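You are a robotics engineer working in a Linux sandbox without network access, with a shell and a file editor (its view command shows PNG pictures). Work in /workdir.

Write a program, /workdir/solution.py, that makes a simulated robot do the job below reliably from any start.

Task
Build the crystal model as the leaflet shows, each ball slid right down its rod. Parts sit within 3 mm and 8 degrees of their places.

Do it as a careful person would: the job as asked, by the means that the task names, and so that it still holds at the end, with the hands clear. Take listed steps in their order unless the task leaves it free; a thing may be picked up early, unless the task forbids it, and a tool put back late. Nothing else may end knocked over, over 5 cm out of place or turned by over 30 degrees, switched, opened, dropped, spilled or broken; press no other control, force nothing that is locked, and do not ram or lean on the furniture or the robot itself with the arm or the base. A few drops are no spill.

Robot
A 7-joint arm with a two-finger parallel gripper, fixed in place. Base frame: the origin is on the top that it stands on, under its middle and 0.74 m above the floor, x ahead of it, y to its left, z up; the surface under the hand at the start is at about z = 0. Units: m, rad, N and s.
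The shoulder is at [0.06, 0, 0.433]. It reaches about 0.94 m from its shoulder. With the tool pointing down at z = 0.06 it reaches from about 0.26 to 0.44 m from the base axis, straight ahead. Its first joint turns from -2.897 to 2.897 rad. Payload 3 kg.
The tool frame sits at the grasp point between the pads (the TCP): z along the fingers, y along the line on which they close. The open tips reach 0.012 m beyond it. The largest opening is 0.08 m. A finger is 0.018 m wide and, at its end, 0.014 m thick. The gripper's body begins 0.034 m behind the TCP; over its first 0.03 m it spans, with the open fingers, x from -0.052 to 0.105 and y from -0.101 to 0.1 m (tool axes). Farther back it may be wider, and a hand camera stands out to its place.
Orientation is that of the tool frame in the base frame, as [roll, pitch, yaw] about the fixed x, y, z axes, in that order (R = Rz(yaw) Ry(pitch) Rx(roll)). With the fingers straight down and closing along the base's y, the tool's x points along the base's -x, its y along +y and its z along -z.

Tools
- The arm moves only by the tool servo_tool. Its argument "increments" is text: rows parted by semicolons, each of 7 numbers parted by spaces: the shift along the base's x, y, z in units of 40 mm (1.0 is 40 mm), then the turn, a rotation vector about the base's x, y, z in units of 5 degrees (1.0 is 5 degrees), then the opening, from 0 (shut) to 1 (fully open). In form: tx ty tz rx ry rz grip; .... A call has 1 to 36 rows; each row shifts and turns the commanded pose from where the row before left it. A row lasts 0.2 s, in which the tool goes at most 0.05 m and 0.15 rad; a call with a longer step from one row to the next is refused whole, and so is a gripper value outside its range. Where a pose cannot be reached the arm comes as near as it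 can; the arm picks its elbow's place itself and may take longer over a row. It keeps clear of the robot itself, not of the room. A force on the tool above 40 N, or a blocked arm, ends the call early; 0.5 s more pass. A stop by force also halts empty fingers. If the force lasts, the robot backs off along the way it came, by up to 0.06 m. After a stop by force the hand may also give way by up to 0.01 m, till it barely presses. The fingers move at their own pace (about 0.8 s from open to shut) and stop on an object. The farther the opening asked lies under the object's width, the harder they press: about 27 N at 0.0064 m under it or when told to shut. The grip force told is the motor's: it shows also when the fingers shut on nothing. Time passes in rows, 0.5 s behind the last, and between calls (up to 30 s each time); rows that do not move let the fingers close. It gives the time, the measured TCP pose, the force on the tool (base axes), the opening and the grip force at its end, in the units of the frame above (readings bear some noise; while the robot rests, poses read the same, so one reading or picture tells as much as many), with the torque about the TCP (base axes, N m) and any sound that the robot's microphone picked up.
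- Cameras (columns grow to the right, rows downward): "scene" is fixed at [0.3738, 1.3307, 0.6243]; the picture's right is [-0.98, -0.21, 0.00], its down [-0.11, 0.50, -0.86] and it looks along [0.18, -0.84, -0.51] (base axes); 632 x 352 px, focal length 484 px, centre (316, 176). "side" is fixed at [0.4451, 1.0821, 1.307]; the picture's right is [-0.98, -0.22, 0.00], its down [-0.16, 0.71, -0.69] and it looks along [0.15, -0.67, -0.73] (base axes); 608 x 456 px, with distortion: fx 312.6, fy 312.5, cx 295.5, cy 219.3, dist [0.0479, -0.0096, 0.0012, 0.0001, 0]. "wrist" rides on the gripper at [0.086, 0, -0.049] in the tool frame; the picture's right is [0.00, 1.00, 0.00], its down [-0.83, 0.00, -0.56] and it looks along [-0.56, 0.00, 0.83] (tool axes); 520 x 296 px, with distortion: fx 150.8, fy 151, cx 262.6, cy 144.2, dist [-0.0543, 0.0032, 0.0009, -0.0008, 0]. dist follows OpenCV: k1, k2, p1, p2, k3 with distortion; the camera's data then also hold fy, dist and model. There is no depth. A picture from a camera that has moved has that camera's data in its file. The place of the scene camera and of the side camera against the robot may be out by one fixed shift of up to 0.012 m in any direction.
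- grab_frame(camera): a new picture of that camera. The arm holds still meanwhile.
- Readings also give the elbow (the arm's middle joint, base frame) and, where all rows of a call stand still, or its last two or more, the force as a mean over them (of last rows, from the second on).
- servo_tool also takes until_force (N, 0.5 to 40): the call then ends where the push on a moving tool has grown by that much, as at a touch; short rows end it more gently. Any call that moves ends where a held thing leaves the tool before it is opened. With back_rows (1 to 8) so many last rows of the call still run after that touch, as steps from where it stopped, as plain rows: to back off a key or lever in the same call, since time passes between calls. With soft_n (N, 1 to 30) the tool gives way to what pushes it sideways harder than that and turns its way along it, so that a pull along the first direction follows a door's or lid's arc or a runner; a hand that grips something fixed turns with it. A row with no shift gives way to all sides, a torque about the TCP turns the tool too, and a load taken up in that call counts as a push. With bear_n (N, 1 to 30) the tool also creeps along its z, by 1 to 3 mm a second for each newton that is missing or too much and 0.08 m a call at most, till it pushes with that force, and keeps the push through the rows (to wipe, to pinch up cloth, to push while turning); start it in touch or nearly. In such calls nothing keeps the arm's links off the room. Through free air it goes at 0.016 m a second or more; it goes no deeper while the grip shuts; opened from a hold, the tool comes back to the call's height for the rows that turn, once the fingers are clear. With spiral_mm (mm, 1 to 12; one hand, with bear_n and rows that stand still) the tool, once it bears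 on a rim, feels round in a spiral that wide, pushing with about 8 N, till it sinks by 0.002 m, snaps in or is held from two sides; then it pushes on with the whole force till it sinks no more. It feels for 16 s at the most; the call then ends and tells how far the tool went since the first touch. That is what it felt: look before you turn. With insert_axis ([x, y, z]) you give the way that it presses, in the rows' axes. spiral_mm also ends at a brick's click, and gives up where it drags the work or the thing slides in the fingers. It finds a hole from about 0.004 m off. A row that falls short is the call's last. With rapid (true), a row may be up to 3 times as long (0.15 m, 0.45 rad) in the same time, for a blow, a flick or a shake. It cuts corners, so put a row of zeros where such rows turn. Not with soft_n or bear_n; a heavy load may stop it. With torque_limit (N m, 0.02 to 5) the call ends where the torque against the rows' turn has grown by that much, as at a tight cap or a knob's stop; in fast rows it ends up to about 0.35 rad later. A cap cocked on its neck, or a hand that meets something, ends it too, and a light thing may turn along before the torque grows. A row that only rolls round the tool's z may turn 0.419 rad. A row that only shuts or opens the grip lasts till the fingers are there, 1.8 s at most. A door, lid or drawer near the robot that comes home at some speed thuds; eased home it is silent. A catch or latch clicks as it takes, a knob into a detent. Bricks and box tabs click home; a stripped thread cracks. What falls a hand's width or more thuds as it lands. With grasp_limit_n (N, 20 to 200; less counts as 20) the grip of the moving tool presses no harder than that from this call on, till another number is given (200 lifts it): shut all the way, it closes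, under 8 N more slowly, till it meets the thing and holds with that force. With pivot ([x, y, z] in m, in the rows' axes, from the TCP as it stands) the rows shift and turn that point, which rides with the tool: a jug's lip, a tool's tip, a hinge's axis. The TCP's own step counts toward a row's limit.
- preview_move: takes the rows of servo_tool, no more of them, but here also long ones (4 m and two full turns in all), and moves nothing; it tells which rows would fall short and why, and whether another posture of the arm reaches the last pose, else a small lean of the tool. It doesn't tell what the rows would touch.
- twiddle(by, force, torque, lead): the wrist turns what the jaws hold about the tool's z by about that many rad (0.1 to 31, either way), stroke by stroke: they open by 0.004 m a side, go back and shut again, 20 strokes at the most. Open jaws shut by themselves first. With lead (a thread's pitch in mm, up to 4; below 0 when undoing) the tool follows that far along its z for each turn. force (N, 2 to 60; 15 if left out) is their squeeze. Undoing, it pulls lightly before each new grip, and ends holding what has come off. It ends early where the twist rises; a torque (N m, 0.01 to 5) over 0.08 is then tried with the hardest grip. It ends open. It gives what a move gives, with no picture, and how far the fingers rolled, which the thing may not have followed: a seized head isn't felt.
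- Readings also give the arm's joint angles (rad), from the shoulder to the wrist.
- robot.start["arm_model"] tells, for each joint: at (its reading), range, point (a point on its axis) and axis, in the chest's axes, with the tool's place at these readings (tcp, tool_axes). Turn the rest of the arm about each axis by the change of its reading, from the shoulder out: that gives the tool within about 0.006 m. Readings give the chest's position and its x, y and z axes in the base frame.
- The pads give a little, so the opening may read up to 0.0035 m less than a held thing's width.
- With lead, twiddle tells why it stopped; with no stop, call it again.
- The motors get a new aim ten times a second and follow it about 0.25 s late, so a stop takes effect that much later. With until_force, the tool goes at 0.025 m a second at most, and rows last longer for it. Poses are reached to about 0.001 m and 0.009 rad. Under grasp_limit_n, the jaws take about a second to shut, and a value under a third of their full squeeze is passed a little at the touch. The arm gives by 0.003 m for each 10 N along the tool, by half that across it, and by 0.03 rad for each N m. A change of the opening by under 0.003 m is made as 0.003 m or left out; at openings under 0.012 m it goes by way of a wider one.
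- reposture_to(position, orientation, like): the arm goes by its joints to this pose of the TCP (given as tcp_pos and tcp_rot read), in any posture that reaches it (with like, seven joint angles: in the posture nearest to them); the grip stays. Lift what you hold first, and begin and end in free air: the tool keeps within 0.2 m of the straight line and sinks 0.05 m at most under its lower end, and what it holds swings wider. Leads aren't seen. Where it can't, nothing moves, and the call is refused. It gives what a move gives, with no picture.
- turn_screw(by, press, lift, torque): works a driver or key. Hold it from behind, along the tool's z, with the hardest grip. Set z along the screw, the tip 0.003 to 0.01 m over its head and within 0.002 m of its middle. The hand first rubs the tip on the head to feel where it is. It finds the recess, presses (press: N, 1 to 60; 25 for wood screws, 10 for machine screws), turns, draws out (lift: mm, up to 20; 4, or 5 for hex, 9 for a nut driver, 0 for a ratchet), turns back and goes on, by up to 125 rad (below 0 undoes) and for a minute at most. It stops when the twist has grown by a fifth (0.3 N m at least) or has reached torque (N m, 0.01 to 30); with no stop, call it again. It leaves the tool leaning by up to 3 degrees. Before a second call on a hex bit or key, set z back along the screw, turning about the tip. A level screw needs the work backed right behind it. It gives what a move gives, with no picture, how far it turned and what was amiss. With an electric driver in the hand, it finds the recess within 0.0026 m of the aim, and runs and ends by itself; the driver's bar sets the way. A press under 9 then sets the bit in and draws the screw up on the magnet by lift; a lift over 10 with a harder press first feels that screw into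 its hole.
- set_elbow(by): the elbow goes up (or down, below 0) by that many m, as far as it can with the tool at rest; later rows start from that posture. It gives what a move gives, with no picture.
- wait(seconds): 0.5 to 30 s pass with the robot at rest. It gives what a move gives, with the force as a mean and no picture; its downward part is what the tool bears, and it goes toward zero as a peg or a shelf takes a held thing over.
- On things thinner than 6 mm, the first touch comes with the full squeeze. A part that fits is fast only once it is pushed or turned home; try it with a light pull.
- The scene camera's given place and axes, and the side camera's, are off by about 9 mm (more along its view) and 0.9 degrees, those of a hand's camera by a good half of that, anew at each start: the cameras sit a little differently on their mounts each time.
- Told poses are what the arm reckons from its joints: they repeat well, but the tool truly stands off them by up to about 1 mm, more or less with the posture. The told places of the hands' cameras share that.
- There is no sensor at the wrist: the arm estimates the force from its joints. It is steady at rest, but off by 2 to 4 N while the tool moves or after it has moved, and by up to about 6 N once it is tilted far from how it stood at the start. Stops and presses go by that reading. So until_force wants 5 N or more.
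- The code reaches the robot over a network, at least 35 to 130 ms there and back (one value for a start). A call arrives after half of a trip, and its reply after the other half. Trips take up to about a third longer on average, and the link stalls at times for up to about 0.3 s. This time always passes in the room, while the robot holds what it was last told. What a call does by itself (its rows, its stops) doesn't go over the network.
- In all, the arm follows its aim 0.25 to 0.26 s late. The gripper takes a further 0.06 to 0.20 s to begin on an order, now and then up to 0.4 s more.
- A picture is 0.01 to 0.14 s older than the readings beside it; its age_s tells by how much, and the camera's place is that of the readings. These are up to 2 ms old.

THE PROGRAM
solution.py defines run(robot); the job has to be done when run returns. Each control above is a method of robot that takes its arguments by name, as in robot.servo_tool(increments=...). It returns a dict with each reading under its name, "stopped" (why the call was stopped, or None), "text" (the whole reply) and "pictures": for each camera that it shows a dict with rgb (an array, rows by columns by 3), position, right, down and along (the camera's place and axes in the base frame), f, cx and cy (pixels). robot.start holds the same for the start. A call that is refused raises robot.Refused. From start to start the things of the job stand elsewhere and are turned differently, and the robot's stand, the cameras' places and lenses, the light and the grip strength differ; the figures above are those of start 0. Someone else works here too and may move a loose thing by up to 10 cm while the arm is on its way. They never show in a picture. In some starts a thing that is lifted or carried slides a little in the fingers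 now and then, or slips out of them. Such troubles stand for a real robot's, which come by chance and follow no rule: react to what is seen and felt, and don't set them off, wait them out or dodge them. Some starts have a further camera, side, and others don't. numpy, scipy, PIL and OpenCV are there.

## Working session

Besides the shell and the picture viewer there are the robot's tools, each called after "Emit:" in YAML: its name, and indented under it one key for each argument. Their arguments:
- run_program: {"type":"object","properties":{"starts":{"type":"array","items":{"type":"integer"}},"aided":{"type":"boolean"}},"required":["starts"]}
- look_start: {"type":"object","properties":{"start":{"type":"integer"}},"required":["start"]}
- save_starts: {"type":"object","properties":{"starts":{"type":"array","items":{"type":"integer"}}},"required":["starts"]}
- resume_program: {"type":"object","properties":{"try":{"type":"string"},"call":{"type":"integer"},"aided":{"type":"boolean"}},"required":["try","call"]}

Start 0 reads:
time_s: 0.0
tcp_pos: [0.2249, 0.4209, 0.2911]
tcp_rot: [3.138, 0.0, -3.141]
contact_force: [0.0, 0.0, 0.0]
moment: [0.0, 0.0, 0.0]
gripper_width: 0.0801
gripper_force: 0.1
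joint angles: [1.159, -0.056, 0.04, 2.545, 0.003, 0.649, 1.196]
elbow: [0.0829, 0.0609, 0.753]
chest position: [-0.0001, 0.0, 0.433]
chest axes: [[1.0, 0.0, 0.0], [0.0, 1.0, 0.0], [0.0, 0.0, 1.0]]
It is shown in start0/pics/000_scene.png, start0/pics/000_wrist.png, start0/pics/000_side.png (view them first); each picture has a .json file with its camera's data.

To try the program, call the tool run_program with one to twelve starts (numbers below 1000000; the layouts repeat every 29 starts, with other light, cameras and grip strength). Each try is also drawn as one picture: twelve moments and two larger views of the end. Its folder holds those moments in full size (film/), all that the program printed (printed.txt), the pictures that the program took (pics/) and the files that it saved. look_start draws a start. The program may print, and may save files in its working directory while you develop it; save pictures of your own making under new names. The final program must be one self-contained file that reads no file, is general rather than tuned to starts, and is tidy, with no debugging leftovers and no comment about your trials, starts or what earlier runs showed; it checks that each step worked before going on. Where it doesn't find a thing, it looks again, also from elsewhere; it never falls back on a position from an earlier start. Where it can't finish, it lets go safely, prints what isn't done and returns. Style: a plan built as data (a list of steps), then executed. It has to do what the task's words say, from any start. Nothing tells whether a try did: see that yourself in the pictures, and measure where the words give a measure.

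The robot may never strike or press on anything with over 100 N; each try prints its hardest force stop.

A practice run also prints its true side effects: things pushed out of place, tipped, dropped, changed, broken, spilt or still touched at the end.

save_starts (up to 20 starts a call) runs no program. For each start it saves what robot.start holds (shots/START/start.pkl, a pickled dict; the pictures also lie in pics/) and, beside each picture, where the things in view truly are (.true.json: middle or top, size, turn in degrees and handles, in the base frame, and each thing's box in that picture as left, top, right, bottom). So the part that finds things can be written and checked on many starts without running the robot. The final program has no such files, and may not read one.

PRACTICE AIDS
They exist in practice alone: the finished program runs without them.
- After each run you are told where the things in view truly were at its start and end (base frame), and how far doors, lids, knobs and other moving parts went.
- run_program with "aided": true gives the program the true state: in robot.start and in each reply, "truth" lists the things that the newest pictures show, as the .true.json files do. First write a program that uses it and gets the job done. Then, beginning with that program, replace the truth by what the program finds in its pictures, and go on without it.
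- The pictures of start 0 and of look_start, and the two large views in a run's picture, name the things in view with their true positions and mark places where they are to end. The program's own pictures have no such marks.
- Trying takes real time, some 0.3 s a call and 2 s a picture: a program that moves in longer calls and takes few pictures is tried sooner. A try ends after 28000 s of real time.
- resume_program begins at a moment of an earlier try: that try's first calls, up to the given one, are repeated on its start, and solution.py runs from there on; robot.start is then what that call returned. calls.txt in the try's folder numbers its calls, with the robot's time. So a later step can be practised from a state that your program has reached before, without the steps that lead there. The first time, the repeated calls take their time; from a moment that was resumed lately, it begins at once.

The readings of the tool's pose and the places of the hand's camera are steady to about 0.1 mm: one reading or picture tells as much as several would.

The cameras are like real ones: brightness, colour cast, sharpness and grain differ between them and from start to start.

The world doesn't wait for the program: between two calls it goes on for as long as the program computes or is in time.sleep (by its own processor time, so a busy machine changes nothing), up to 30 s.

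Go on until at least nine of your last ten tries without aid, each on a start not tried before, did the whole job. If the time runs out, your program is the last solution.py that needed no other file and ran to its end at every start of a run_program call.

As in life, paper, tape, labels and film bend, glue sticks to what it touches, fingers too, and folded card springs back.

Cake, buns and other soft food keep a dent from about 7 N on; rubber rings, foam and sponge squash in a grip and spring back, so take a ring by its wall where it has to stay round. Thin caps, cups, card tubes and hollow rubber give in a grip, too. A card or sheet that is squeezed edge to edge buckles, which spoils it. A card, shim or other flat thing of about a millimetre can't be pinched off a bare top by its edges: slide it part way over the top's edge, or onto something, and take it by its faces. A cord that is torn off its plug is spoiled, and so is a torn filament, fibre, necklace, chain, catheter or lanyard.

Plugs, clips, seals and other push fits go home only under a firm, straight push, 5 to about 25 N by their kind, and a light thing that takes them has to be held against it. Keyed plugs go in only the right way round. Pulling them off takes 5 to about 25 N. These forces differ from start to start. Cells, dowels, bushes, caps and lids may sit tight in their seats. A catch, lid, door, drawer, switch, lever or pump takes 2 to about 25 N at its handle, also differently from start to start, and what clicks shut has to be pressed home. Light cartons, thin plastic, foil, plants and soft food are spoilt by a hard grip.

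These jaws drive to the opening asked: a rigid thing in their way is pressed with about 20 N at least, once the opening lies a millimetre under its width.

View /workdir/start0/pics/000_scene.png

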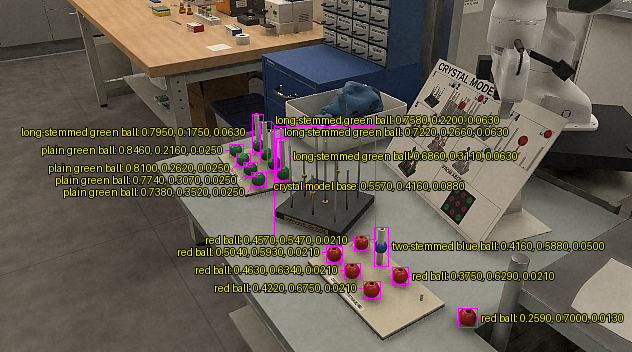

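View /workdir/start0/pics/000_wrist.png

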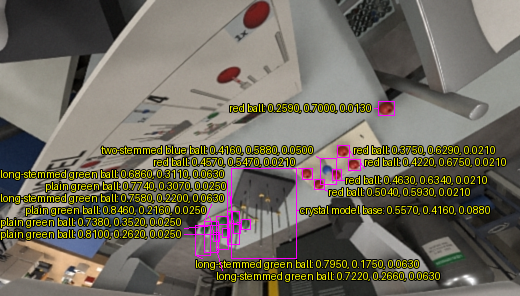

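View /workdir/start0/pics/000_side.png

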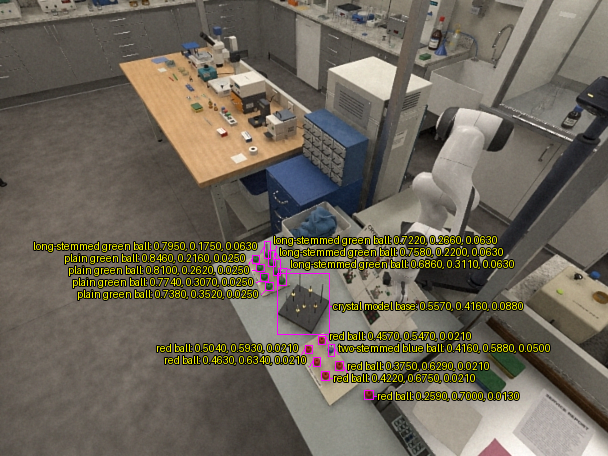

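```bash
cd /workdir; ls -laR . | head -50; for f in start0/pics/*.json; do echo $f; cat $f; echo; done; nproc; free -g; python3 -c "import cv2, scipy, numpy, sys; print(cv2.__version__, scipy.__version__, numpy.__version__, sys.version)"
```

```text
.:
total 16
drwxr-xr-x  4 agent agent 4096 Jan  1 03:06 .
drwxr-xr-x 22 root  root  4096 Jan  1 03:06 ..
drwxr-xr-x  2 agent agent 4096 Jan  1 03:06 pics
drwxr-xr-x  3 agent agent 4096 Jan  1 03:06 start0

./pics:
total 8
drwxr-xr-x 2 agent agent 4096 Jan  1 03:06 .
drwxr-xr-x 4 agent agent 4096 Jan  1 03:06 ..

./start0:
total 12
drwxr-xr-x 3 agent agent 4096 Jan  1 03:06 .
drwxr-xr-x 4 agent agent 4096 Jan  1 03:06 ..
drwxr-xr-x 2 agent agent 4096 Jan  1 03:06 pics

./start0/pics:
total 1128
drwxr-xr-x 2 agent agent   4096 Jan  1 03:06 .
drwxr-xr-x 3 agent agent   4096 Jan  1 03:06 ..
-rw-r--r-- 1 agent agent    199 Jan  1  1970 000_scene.json
-rw-r--r-- 1 agent agent 406931 Jan  1  1970 000_scene.png
-rw-r--r-- 1 agent agent    274 Jan  1  1970 000_side.json
-rw-r--r-- 1 agent agent 474692 Jan  1  1970 000_side.png
-rw-r--r-- 1 agent agent    274 Jan  1  1970 000_wrist.json
-rw-r--r-- 1 agent agent 249520 Jan  1  1970 000_wrist.png
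start0/pics/000_scene.json
{"position": [0.3738, 1.3307, 0.6243], "right": [-0.9768, -0.2141, 0.0], "down": [-0.1086, 0.4953, -0.8619], "along": [0.1845, -0.8419, -0.5071], "f": 483.6, "cx": 316.0, "cy": 176.0, "age_s": 0.025}
start0/pics/000_side.json
{"position": [0.4451, 1.0821, 1.307], "right": [-0.9758, -0.2185, 0.0], "down": [-0.1588, 0.7091, -0.687], "along": [0.1501, -0.6704, -0.7267], "f": 312.6, "cx": 295.5, "cy": 219.3, "fy": 312.5, "dist": [0.0479, -0.0096, 0.0012, 0.0001, 0], "model": "radial", "age_s": 0.05}
start0/pics/000_wrist.json
{"position": [0.1397, 0.4204, 0.3397], "right": [0.0011, 1.0, 0.0027], "down": [0.8267, -0.0024, 0.5627], "along": [0.5627, 0.0016, -0.8267], "f": 150.8, "cx": 262.6, "cy": 144.2, "fy": 151.0, "dist": [-0.0543, 0.0032, 0.0009, -0.0008, 0], "model": "radial", "age_s": 0.041}
2
               total        used        free      shared  buff/cache   available
Mem:               3           0           3           0           0           3
Swap:              0           0           0
4.12.0 1.16.1 2.3.5 3.13.15 (main, Aug  5 2026, 12:25:43) [GCC 15.3.0]
```

Emit:
save_starts:
  starts: [0,1,2,3,4,5,6,7,8,9,10,11,12,13,14,15,16,17,18,19]

```text
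shots/0: start.pkl, pics/000_scene.true.json, pics/000_wrist.true.json, pics/000_side.true.json
shots/1: start.pkl, pics/000_scene.true.json, pics/000_wrist.true.json, pics/000_side.true.json
shots/2: start.pkl, pics/000_scene.true.json, pics/000_wrist.true.json, pics/000_side.true.json
shots/3: start.pkl, pics/000_scene.true.json, pics/000_wrist.true.json, pics/000_side.true.json
shots/4: start.pkl, pics/000_scene.true.json, pics/000_wrist.true.json, pics/000_side.true.json
shots/5: start.pkl, pics/000_scene.true.json, pics/000_wrist.true.json, pics/000_side.true.json
shots/6: start.pkl, pics/000_scene.true.json, pics/000_wrist.true.json, pics/000_side.true.json
start 7: the simulator could not run this start; take another
shots/8: start.pkl, pics/000_scene.true.json, pics/000_wrist.true.json, pics/000_side.true.json
shots/9: start.pkl, pics/000_scene.true.json, pics/000_wrist.true.json, pics/000_side.true.json
shots/10: start.pkl, pics/000_scene.true.json, pics/000_wrist.true.json, pics/000_side.true.json
shots/11: start.pkl, pics/000_scene.true.json, pics/000_wrist.true.json, pics/000_side.true.json
shots/12: start.pkl, pics/000_scene.true.json, pics/000_wrist.true.json, pics/000_side.true.json
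shots/13: start.pkl, pics/000_scene.true.json, pics/000_wrist.true.json, pics/000_side.true.json
shots/14: start.pkl, pics/000_scene.true.json, pics/000_wrist.true.json, pics/000_side.true.json
shots/15: start.pkl, pics/000_scene.true.json, pics/000_wrist.true.json, pics/000_side.true.json
shots/16: start.pkl, pics/000_scene.true.json, pics/000_wrist.true.json, pics/000_side.true.json
shots/17: start.pkl, pics/000_scene.true.json, pics/000_wrist.true.json, pics/000_side.true.json
shots/18: start.pkl, pics/000_scene.true.json, pics/000_wrist.true.json, pics/000_side.true.json
shots/19: start.pkl, pics/000_scene.true.json, pics/000_wrist.true.json, pics/000_side.true.json
```

```bash
cd /workdir; ls shots shots/0 shots/0/pics; cat shots/0/pics/*scene.true.json
```

```text
shots:
0
1
10
11
12
13
14
15
16
17
18
19
2
3
4
5
6
8
9

shots/0:
pics
start.pkl

shots/0/pics:
000_scene.json
000_scene.png
000_scene.true.json
000_side.json
000_side.png
000_side.true.json
000_wrist.json
000_wrist.png
000_wrist.true.json
{"time_s": 0.0, "things": [{"name": "crystal model base", "centre": [0.557, 0.416, 0.088], "size": [0.17, 0.17, 0.176], "yaw": 162.0, "tilt": 0, "foot_top_z": [0.0, 0.176], "box": [274, 126, 375, 239]}, {"name": "long-stemmed green ball", "centre": [0.795, 0.175, 0.063], "size": [0.036, 0.034, 0.11], "yaw": 129.0, "tilt": 0, "foot_top_z": [0.008, 0.118], "box": [252, 114, 263, 152]}, {"name": "plain green ball", "centre": [0.846, 0.216, 0.025], "size": [0.036, 0.034, 0.033], "yaw": 129.0, "tilt": 0, "foot_top_z": [0.008, 0.041], "box": [229, 144, 243, 157]}, {"name": "long-stemmed green ball", "centre": [0.758, 0.22, 0.063], "size": [0.036, 0.034, 0.11], "yaw": 129.0, "tilt": 0, "foot_top_z": [0.008, 0.118], "box": [260, 121, 271, 161]}, {"name": "plain green ball", "centre":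 [0.81, 0.262, 0.025], "size": [0.036, 0.034, 0.033], "yaw": 129.0, "tilt": 0, "foot_top_z": [0.008, 0.041], "box": [236, 153, 250, 166]}, {"name": "long-stemmed green ball", "centre": [0.722, 0.266, 0.063], "size": [0.036, 0.034, 0.11], "yaw": 129.0, "tilt": 0, "foot_top_z": [0.008, 0.118], "box": [267, 129, 280, 170]}, {"name": "plain green ball", "centre": [0.774, 0.307, 0.025], "size": [0.036, 0.034, 0.033], "yaw": 129.0, "tilt": 0, "foot_top_z": [0.008, 0.041], "box": [243, 162, 257, 176]}, {"name": "long-stemmed green ball", "centre": [0.686, 0.311, 0.063], "size": [0.036, 0.034, 0.11], "yaw": 129.0, "tilt": 0, "foot_top_z": [0.008, 0.118], "box": [276, 138, 289, 180]}, {"name": "plain green ball", "centre": [0.738, 0.352, 0.025], "size": [0.036, 0.034, 0.033], "yaw": 129.0, "tilt": 0, "foot_top_z": [0.008, 0.041], "box": [251, 172, 266, 186]}, {"name": "red ball", "centre": [0.457, 0.547, 0.021], "size": [0.03, 0.029, 0.027], "yaw": 135.0, "tilt": 0, "foot_top_z": [0.008, 0.035], "box": [354, 235, 369, 250]}, {"name": "red ball", "centre": [0.375, 0.629, 0.021], "size": [0.03, 0.029, 0.027], "yaw": 135.0, "tilt": 0, "foot_top_z": [0.008, 0.035], "box": [392, 267, 408, 284]}, {"name": "red ball", "centre": [0.259, 0.7, 0.013], "size": [0.03, 0.029, 0.027], "yaw": 29.0, "tilt": 0, "foot_top_z": [0.0, 0.027], "box": [458, 308, 477, 327]}, {"name": "red ball", "centre": [0.504, 0.593, 0.021], "size": [0.03, 0.029, 0.027], "yaw": 135.0, "tilt": 0, "foot_top_z": [0.008, 0.035], "box": [326, 246, 342, 262]}, {"name": "red ball", "centre": [0.463, 0.634, 0.021], "size": [0.03, 0.029, 0.027], "yaw": 135.0, "tilt": 0, "foot_top_z": [0.008, 0.035], "box": [344, 263, 360, 279]}, {"name": "red ball", "centre": [0.422, 0.675, 0.021], "size": [0.03, 0.029, 0.027], "yaw": 135.0,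 "tilt": 0, "foot_top_z": [0.008, 0.035], "box": [363, 281, 380, 298]}, {"name": "two-stemmed blue ball", "centre": [0.416, 0.588, 0.05], "size": [0.026, 0.025, 0.083], "yaw": 135.0, "tilt": 0, "foot_top_z": [0.008, 0.091], "box": [374, 227, 388, 266]}]}
```

Emit:
save_starts:
  starts: [20,21,22,23,24,25,26,27,28,36]

```text
shots/20: start.pkl, pics/000_scene.true.json, pics/000_wrist.true.json, pics/000_side.true.json
shots/21: start.pkl, pics/000_scene.true.json, pics/000_wrist.true.json, pics/000_side.true.json
shots/22: start.pkl, pics/000_scene.true.json, pics/000_wrist.true.json, pics/000_side.true.json
shots/23: start.pkl, pics/000_scene.true.json, pics/000_wrist.true.json, pics/000_side.true.json
shots/24: start.pkl, pics/000_scene.true.json, pics/000_wrist.true.json, pics/000_side.true.json
shots/25: start.pkl, pics/000_scene.true.json, pics/000_wrist.true.json, pics/000_side.true.json
shots/26: start.pkl, pics/000_scene.true.json, pics/000_wrist.true.json, pics/000_side.true.json
shots/27: start.pkl, pics/000_scene.true.json, pics/000_wrist.true.json, pics/000_side.true.json
shots/28: start.pkl, pics/000_scene.true.json, pics/000_wrist.true.json, pics/000_side.true.json
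shots/36: start.pkl, pics/000_scene.true.json, pics/000_wrist.true.json, pics/000_side.true.json
```

```bash
cd /workdir; python3 -c "
import pickle,numpy as np
s=pickle.load(open('shots/0/start.pkl','rb'))
for k,v in s.items():
    if k=='pictures':
        for c,p in v.items(): print(c,{a:(b if a!='rgb' else b.shape) for a,b in p.items()})
    else: print(k,v)
import cv2
im=cv2.imread('shots/0/pics/000_scene.png')
cv2.imwrite('pics/a.png',cv2.resize(im[40:352,200:580],None,fx=4,fy=4,interpolation=cv2.INTER_CUBIC))
im=cv2.imread('shots/0/pics/000_wrist.png')
cv2.imwrite('pics/b.png',cv2.resize(im,None,fx=3,fy=3,interpolation=cv2.INTER_CUBIC))
"
```

```text
stopped None
text time_s: 0.0
tcp_pos: [0.2249, 0.4209, 0.2911]
tcp_rot: [3.138, 0.0, -3.141]
contact_force: [0.0, 0.0, 0.0]
moment: [0.0, 0.0, 0.0]
gripper_width: 0.0801
gripper_force: 0.1
joint angles: [1.159, -0.056, 0.04, 2.545, 0.003, 0.649, 1.196]
elbow: [0.0829, 0.0609, 0.753]
chest position: [-0.0001, 0.0, 0.433]
chest axes: [[1.0, 0.0, 0.0], [0.0, 1.0, 0.0], [0.0, 0.0, 1.0]]
time_s 0.0
tcp_pos [0.2249, 0.4209, 0.2911]
tcp_rot [3.138, 0.0, -3.141]
contact_force [0.0, 0.0, 0.0]
moment [0.0, 0.0, 0.0]
gripper_width 0.0801
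gripper_force 0.1
joint angles [1.159, -0.056, 0.04, 2.545, 0.003, 0.649, 1.196]
elbow [0.0829, 0.0609, 0.753]
chest position [-0.0001, 0.0, 0.433]
chest axes [[1.0, 0.0, 0.0], [0.0, 1.0, 0.0], [0.0, 0.0, 1.0]]
scene {'position': array([0.3738, 1.3307, 0.6243]), 'right': array([-0.9768, -0.2141,  0.    ]), 'down': array([-0.1086,  0.4953, -0.8619]), 'along': array([ 0.1845, -0.8419, -0.5071]), 'f': 483.6, 'cx': 316.0, 'cy': 176.0, 'age_s': 0.025, 'rgb': (352, 632, 3)}
wrist {'position': array([0.1397, 0.4204, 0.3397]), 'right': array([0.0011, 1.    , 0.0027]), 'down': array([ 0.8267, -0.0024,  0.5627]), 'along': array([ 0.5627,  0.0016, -0.8267]), 'f': 150.8, 'cx': 262.6, 'cy': 144.2, 'fy': 151.0, 'dist': array([-0.0543,  0.0032,  0.0009, -0.0008,  0.    ]), 'model': 'radial', 'age_s': 0.041, 'rgb': (296, 520, 3)}
side {'position': array([0.4451, 1.0821, 1.307 ]), 'right': array([-0.9758, -0.2185,  0.    ]), 'down': array([-0.1588,  0.7091, -0.687 ]), 'along': array([ 0.1501, -0.6704, -0.7267]), 'f': 312.6, 'cx': 295.5, 'cy': 219.3, 'fy': 312.5, 'dist': array([ 0.0479, -0.0096,  0.0012,  0.0001,  0.    ]), 'model': 'radial', 'age_s': 0.05, 'rgb': (456, 608, 3)}
arm_model {'at': [1.1582, -0.05568, 0.03944, 2.54486, 0.00401, 0.64961, 1.19503], 'range': [[-2.86234, 2.86234], [-1.72788, 1.72788], [-2.86234, 2.86234], [0.10472, 3.03687], [-2.86234, 2.86234], [-0.57596, 3.12414], [-3.64774, 2.07694]], 'point': [[0.06, 0.0, 0.0], [0.06, 0.0, 0.0], [0.053, -0.0161, 0.3155], [0.083, 0.0606, 0.3201], [0.1924, 0.3385, 0.0651], [0.1924, 0.3385, 0.0651], [0.2248, 0.4206, -0.0417]], 'axis': [[0.0, 0.0, 1.0], [-0.9161, 0.401, 0.0], [-0.0223, -0.0509, 0.9985], [-0.9312, 0.3646, -0.0022], [0.223, 0.5646, -0.7947], [-0.93, 0.3676, 0.0003], [0.0008, 0.0027, -1.0]], 'slides': [False, False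, False, False, False, False, False], 'tcp': [0.2249, 0.4209, -0.1417], 'tool_axes': [[-1.0, 0.0007, -0.0008], [0.0007, 1.0, 0.0027], [0.0008, 0.0027, -1.0]]}
```

View /workdir/pics/a.png

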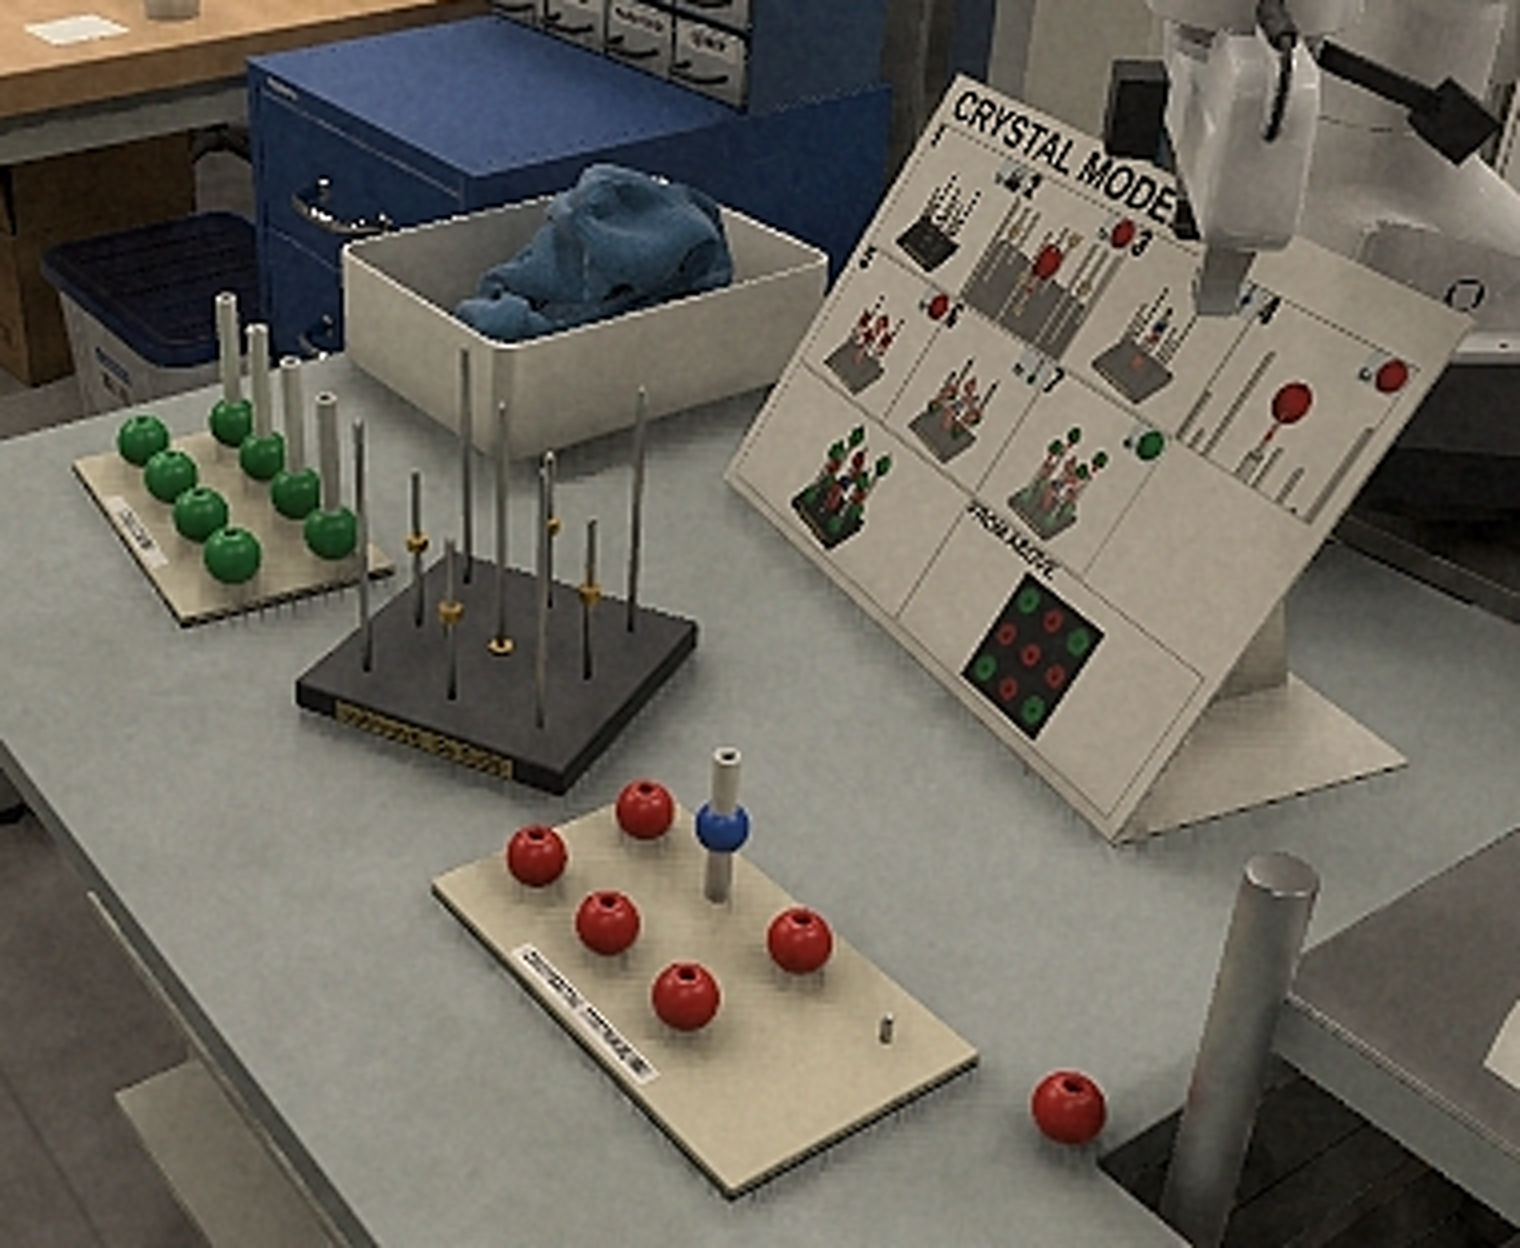

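View /workdir/pics/b.png

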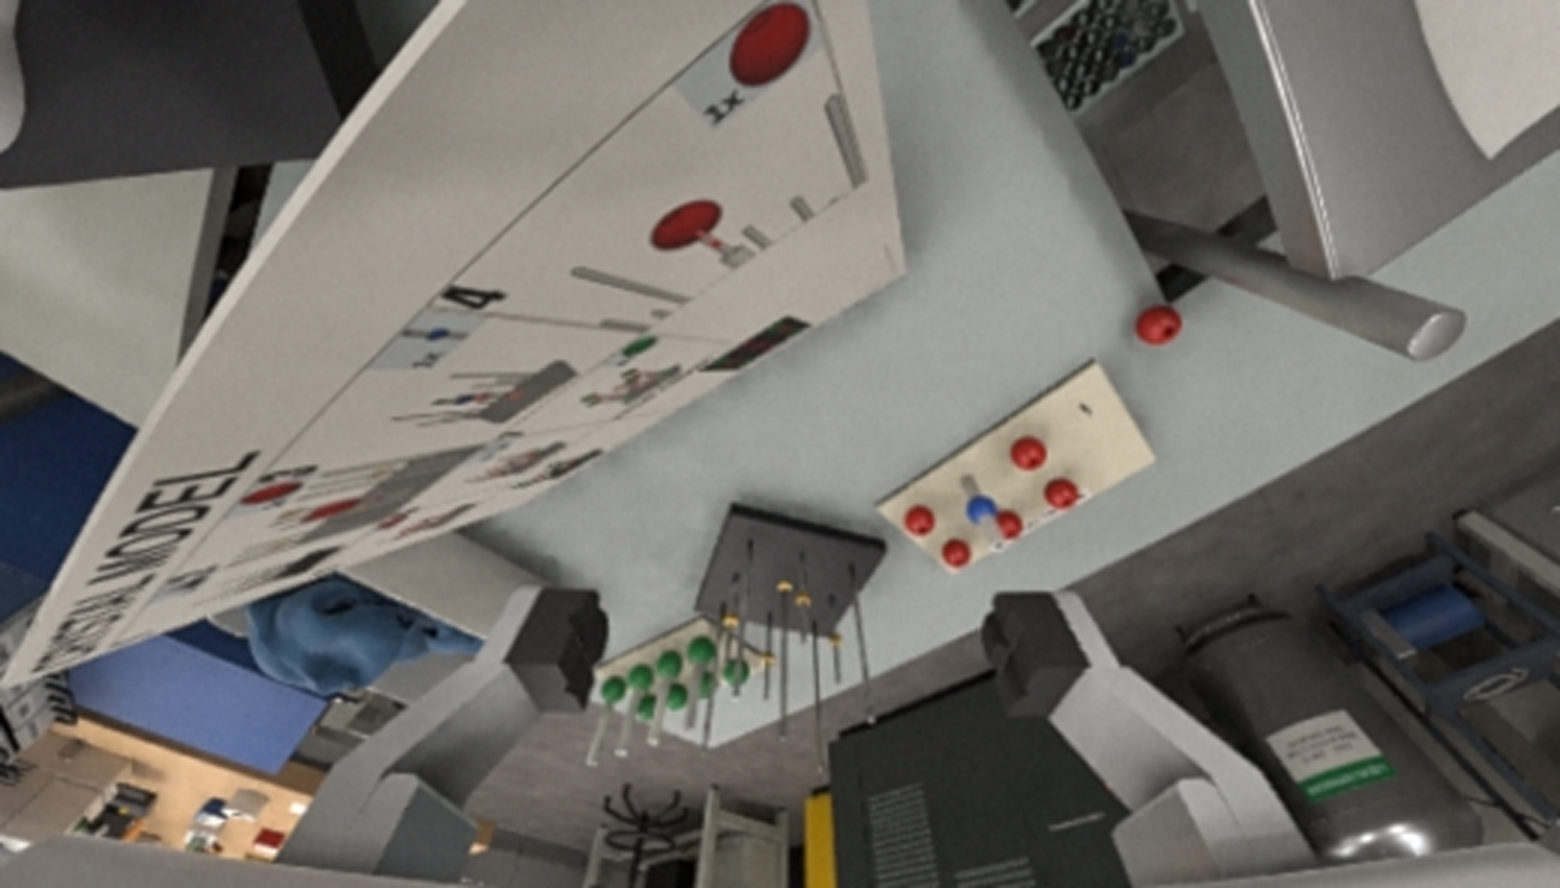

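```bash
cd /workdir; cat > sheet.py <<'E'
import cv2,numpy as np,sys,os
def sheet(files,out,cols=3,scale=1.0,labels=None):
    ims=[cv2.imread(f) if isinstance(f,str) else f for f in files]
    ims=[cv2.resize(i,None,fx=scale,fy=scale,interpolation=cv2.INTER_CUBIC) for i in ims]
    h=max(i.shape[0] for i in ims); w=max(i.shape[1] for i in ims)
    rows=(len(ims)+cols-1)//cols
    S=np.zeros((rows*h,cols*w,3),np.uint8)
    for k,i in enumerate(ims):
        y,x=(k//cols)*h,(k%cols)*w
        S[y:y+i.shape[0],x:x+i.shape[1]]=i
        if labels: cv2.putText(S,str(labels[k]),(x+4,y+18),0,0.6,(0,255,255),2)
    cv2.imwrite(out,S)
E
python3 -c "
from sheet import *
ids=sorted(int(d) for d in os.listdir('shots'))
for n in range(3):
    s=ids[n*12:n*12+12]
    sheet([f'shots/{i}/pics/000_scene.png' for i in s],f'pics/s{n}.png',labels=s)
import json,pickle
for i in ids:
    t=json.load(open(f'shots/{i}/pics/000_scene.true.json'))['things']
    s=pickle.load(open(f'shots/{i}/start.pkl','rb'))
    from collections import Counter
    c=Counter(x['name'] for x in t)
    b=[x for x in t if 'base' in x['name']]
    print(i,s['tcp_pos'],s['tcp_rot'],list(s['pictures']),b[0]['centre'],b[0]['size'],b[0]['yaw'],dict((k.replace(' ball','')[:9],v) for k,v in c.items()))
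"
```

```text
0 [0.2249, 0.4209, 0.2911] [3.138, 0.0, -3.141] ['scene', 'wrist', 'side'] [0.557, 0.416, 0.088] [0.17, 0.17, 0.176] 162.0 {'crystal m': 1, 'long-stem': 4, 'plain gre': 4, 'red': 6, 'two-stemm': 1}
1 [0.3753, -0.3072, 0.2746] [3.141, 0.0, 3.141] ['scene', 'wrist', 'side'] [0.7, -0.01, 0.088] [0.17, 0.17, 0.176] 91.0 {'crystal m': 1, 'long-stem': 4, 'plain gre': 4, 'red': 6, 'two-stemm': 1}
2 [0.4719, 0.2947, 0.3078] [3.138, 0.002, 3.133] ['scene', 'wrist', 'side'] [0.666, 0.097, 0.088] [0.17, 0.17, 0.176] -103.0 {'crystal m': 1, 'long-stem': 4, 'plain gre': 4, 'red': 6, 'two-stemm': 1}
3 [0.4704, 0.1205, 0.2955] [-3.142, 0.0, -3.14] ['scene', 'wrist', 'side'] [0.504, 0.504, 0.088] [0.17, 0.17, 0.176] -163.0 {'crystal m': 1, 'long-stem': 4, 'plain gre': 4, 'red': 6, 'two-stemm': 1}
4 [0.3862, 0.4024, 0.355] [3.14, 0.0, -3.142] ['scene', 'wrist', 'side'] [0.704, 0.074, 0.088] [0.17, 0.17, 0.176] 93.0 {'crystal m': 1, 'long-stem': 4, 'plain gre': 4, 'red': 6, 'two-stemm': 1}
5 [0.4632, -0.1437, 0.2836] [3.141, 0.0, -3.14] ['scene', 'wrist', 'side'] [0.692, 0.023, 0.088] [0.17, 0.17, 0.176] 86.0 {'crystal m': 1, 'long-stem': 4, 'plain gre': 4, 'red': 6, 'two-stemm': 1}
6 [0.4746, 0.285, 0.2577] [3.141, 0.0, 3.142] ['scene', 'wrist', 'side'] [0.673, 0.001, 0.088] [0.17, 0.17, 0.176] -91.0 {'crystal m': 1, 'long-stem': 4, 'plain gre': 4, 'red': 6, 'two-stemm': 1}
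8 [0.4344, 0.1414, 0.3096] [3.141, -0.002, -3.142] ['scene', 'wrist', 'side'] [0.636, 0.098, 0.088] [0.17, 0.17, 0.176] -19.0 {'crystal m': 1, 'long-stem': 4, 'plain gre': 4, 'red': 6, 'two-stemm': 1}
9 [0.5313, -0.0651, 0.271] [-3.138, -0.002, -3.136] ['scene', 'wrist', 'side'] [0.628, -0.387, 0.088] [0.17, 0.17, 0.176] 37.0 {'crystal m': 1, 'long-stem': 4, 'plain gre': 4, 'red': 6, 'two-stemm': 1}
10 [0.4164, -0.3428, 0.2927] [3.141, 0.0, 3.142] ['scene', 'wrist', 'side'] [0.673, 0.059, 0.088] [0.17, 0.17, 0.176] -163.0 {'crystal m': 1, 'long-stem': 4, 'plain gre': 4, 'red': 6, 'two-stemm': 1}
11 [0.4839, 0.2564, 0.3483] [3.142, 0.0, -3.142] ['scene', 'wrist', 'side'] [0.692, 0.005, 0.088] [0.17, 0.17, 0.176] 95.0 {'crystal m': 1, 'long-stem': 4, 'plain gre': 4, 'red': 6, 'two-stemm': 1}
12 [0.3937, -0.2836, 0.2535] [-3.141, 0.0, -3.142] ['scene', 'wrist', 'side'] [0.701, 0.055, 0.088] [0.17, 0.17, 0.176] 6.0 {'crystal m': 1, 'long-stem': 4, 'plain gre': 4, 'red': 6, 'two-stemm': 1}
13 [0.1035, 0.4227, 0.3502] [3.14, 0.0, -3.14] ['scene', 'wrist', 'side'] [0.47, 0.484, 0.088] [0.17, 0.17, 0.176] -49.0 {'crystal m': 1, 'long-stem': 4, 'plain gre': 4, 'red': 6, 'two-stemm': 1}
14 [0.0719, 0.4256, 0.3185] [-3.141, 0.0, 3.14] ['scene', 'wrist', 'side'] [0.474, 0.454, 0.088] [0.17, 0.17, 0.176] -51.0 {'crystal m': 1, 'long-stem': 4, 'plain gre': 3, 'red': 6, 'two-stemm': 1}
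15 [0.1538, 0.5193, 0.2872] [-3.142, 0.0, -3.14] ['scene', 'wrist', 'side'] [0.521, 0.391, 0.088] [0.17, 0.17, 0.176] -135.0 {'crystal m': 1, 'long-stem': 4, 'plain gre': 4, 'red': 6, 'two-stemm': 1}
16 [0.5513, -0.0629, 0.2641] [-3.14, 0.0, -3.14] ['scene', 'wrist', 'side'] [0.68, 0.168, 0.088] [0.17, 0.17, 0.176] 84.0 {'crystal m': 1, 'long-stem': 4, 'plain gre': 4, 'red': 6, 'two-stemm': 1}
17 [0.5097, 0.1713, 0.346] [3.142, 0.0, 3.14] ['scene', 'wrist', 'side'] [0.477, 0.47, 0.088] [0.17, 0.17, 0.176] 75.0 {'crystal m': 1, 'long-stem': 4, 'plain gre': 4, 'red': 6, 'two-stemm': 1}
18 [0.2785, 0.3109, 0.3186] [-3.142, 0.0, 3.141] ['scene', 'wrist', 'side'] [0.719, 0.056, 0.088] [0.17, 0.17, 0.176] 68.0 {'crystal m': 1, 'long-stem': 4, 'plain gre': 4, 'red': 6, 'two-stemm': 1}
19 [0.4412, 0.3445, 0.3225] [-3.141, 0.0, -3.14] ['scene', 'wrist', 'side'] [0.514, 0.406, 0.088] [0.17, 0.17, 0.176] -139.0 {'crystal m': 1, 'long-stem': 4, 'plain gre': 4, 'red': 6, 'two-stemm': 1}
20 [0.4817, 0.1519, 0.2482] [3.141, 0.0, 3.14] ['scene', 'wrist', 'side'] [0.693, 0.004, 0.088] [0.17, 0.17, 0.176] 89.0 {'crystal m': 1, 'long-stem': 4, 'plain gre': 4, 'red': 6, 'two-stemm': 1}
21 [0.4731, 0.107, 0.3453] [-3.14, 0.0, -3.142] ['scene', 'wrist', 'side'] [0.706, 0.065, 0.088] [0.17, 0.17, 0.176] 76.0 {'crystal m': 1, 'long-stem': 4, 'plain gre': 4, 'red': 6, 'two-stemm': 1}
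22 [0.4781, -0.0807, 0.2905] [-3.142, 0.0, 3.14] ['scene', 'wrist', 'side'] [0.72, 0.0, 0.088] [0.17, 0.17, 0.176] 104.0 {'crystal m': 1, 'long-stem': 4, 'plain gre': 4, 'red': 6, 'two-stemm': 1}
23 [0.4912, 0.1034, 0.2967] [3.141, 0.0, -3.141] ['scene', 'wrist', 'side'] [0.633, 0.168, 0.088] [0.17, 0.17, 0.176] -167.0 {'crystal m': 1, 'long-stem': 4, 'plain gre': 4, 'red': 6, 'two-stemm': 1}
24 [0.439, -0.2065, 0.3395] [-3.141, 0.002, 3.141] ['scene', 'wrist', 'side'] [0.705, 0.091, 0.088] [0.17, 0.17, 0.176] -86.0 {'crystal m': 1, 'long-stem': 4, 'plain gre': 4, 'red': 6, 'two-stemm': 1}
25 [0.431, -0.3106, 0.3319] [3.141, 0.0, -3.14] ['scene', 'wrist', 'side'] [0.744, -0.018, 0.088] [0.17, 0.17, 0.176] -82.0 {'crystal m': 1, 'long-stem': 4, 'plain gre': 4, 'red': 6, 'two-stemm': 1}
26 [0.4567, -0.1617, 0.3458] [3.14, 0.0, -3.14] ['scene', 'wrist', 'side'] [0.675, 0.112, 0.088] [0.17, 0.17, 0.176] 100.0 {'crystal m': 1, 'long-stem': 4, 'plain gre': 4, 'red': 6, 'two-stemm': 1}
27 [0.5476, 0.1171, 0.2597] [3.141, 0.0, 3.142] ['scene', 'wrist', 'side'] [0.49, 0.477, 0.088] [0.17, 0.17, 0.176] 140.0 {'crystal m': 1, 'long-stem': 4, 'plain gre': 4, 'red': 1, 'two-stemm': 1, 'blue lab ': 1, 'laundry b': 1, 'green boa': 1}
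28 [0.4936, 0.0338, 0.3189] [3.141, 0.0, -3.142] ['scene', 'wrist', 'side'] [0.692, 0.123, 0.088] [0.17, 0.17, 0.176] 84.0 {'crystal m': 1, 'long-stem': 4, 'plain gre': 4, 'red': 6, 'two-stemm': 1}
36 [0.1864, 0.3963, 0.3353] [-3.14, 0.0, 3.142] ['scene', 'wrist', 'side'] [0.454, 0.457, 0.088] [0.17, 0.17, 0.176] 150.0 {'crystal m': 1, 'long-stem': 4, 'plain gre': 4, 'red': 6, 'two-stemm': 1}
```

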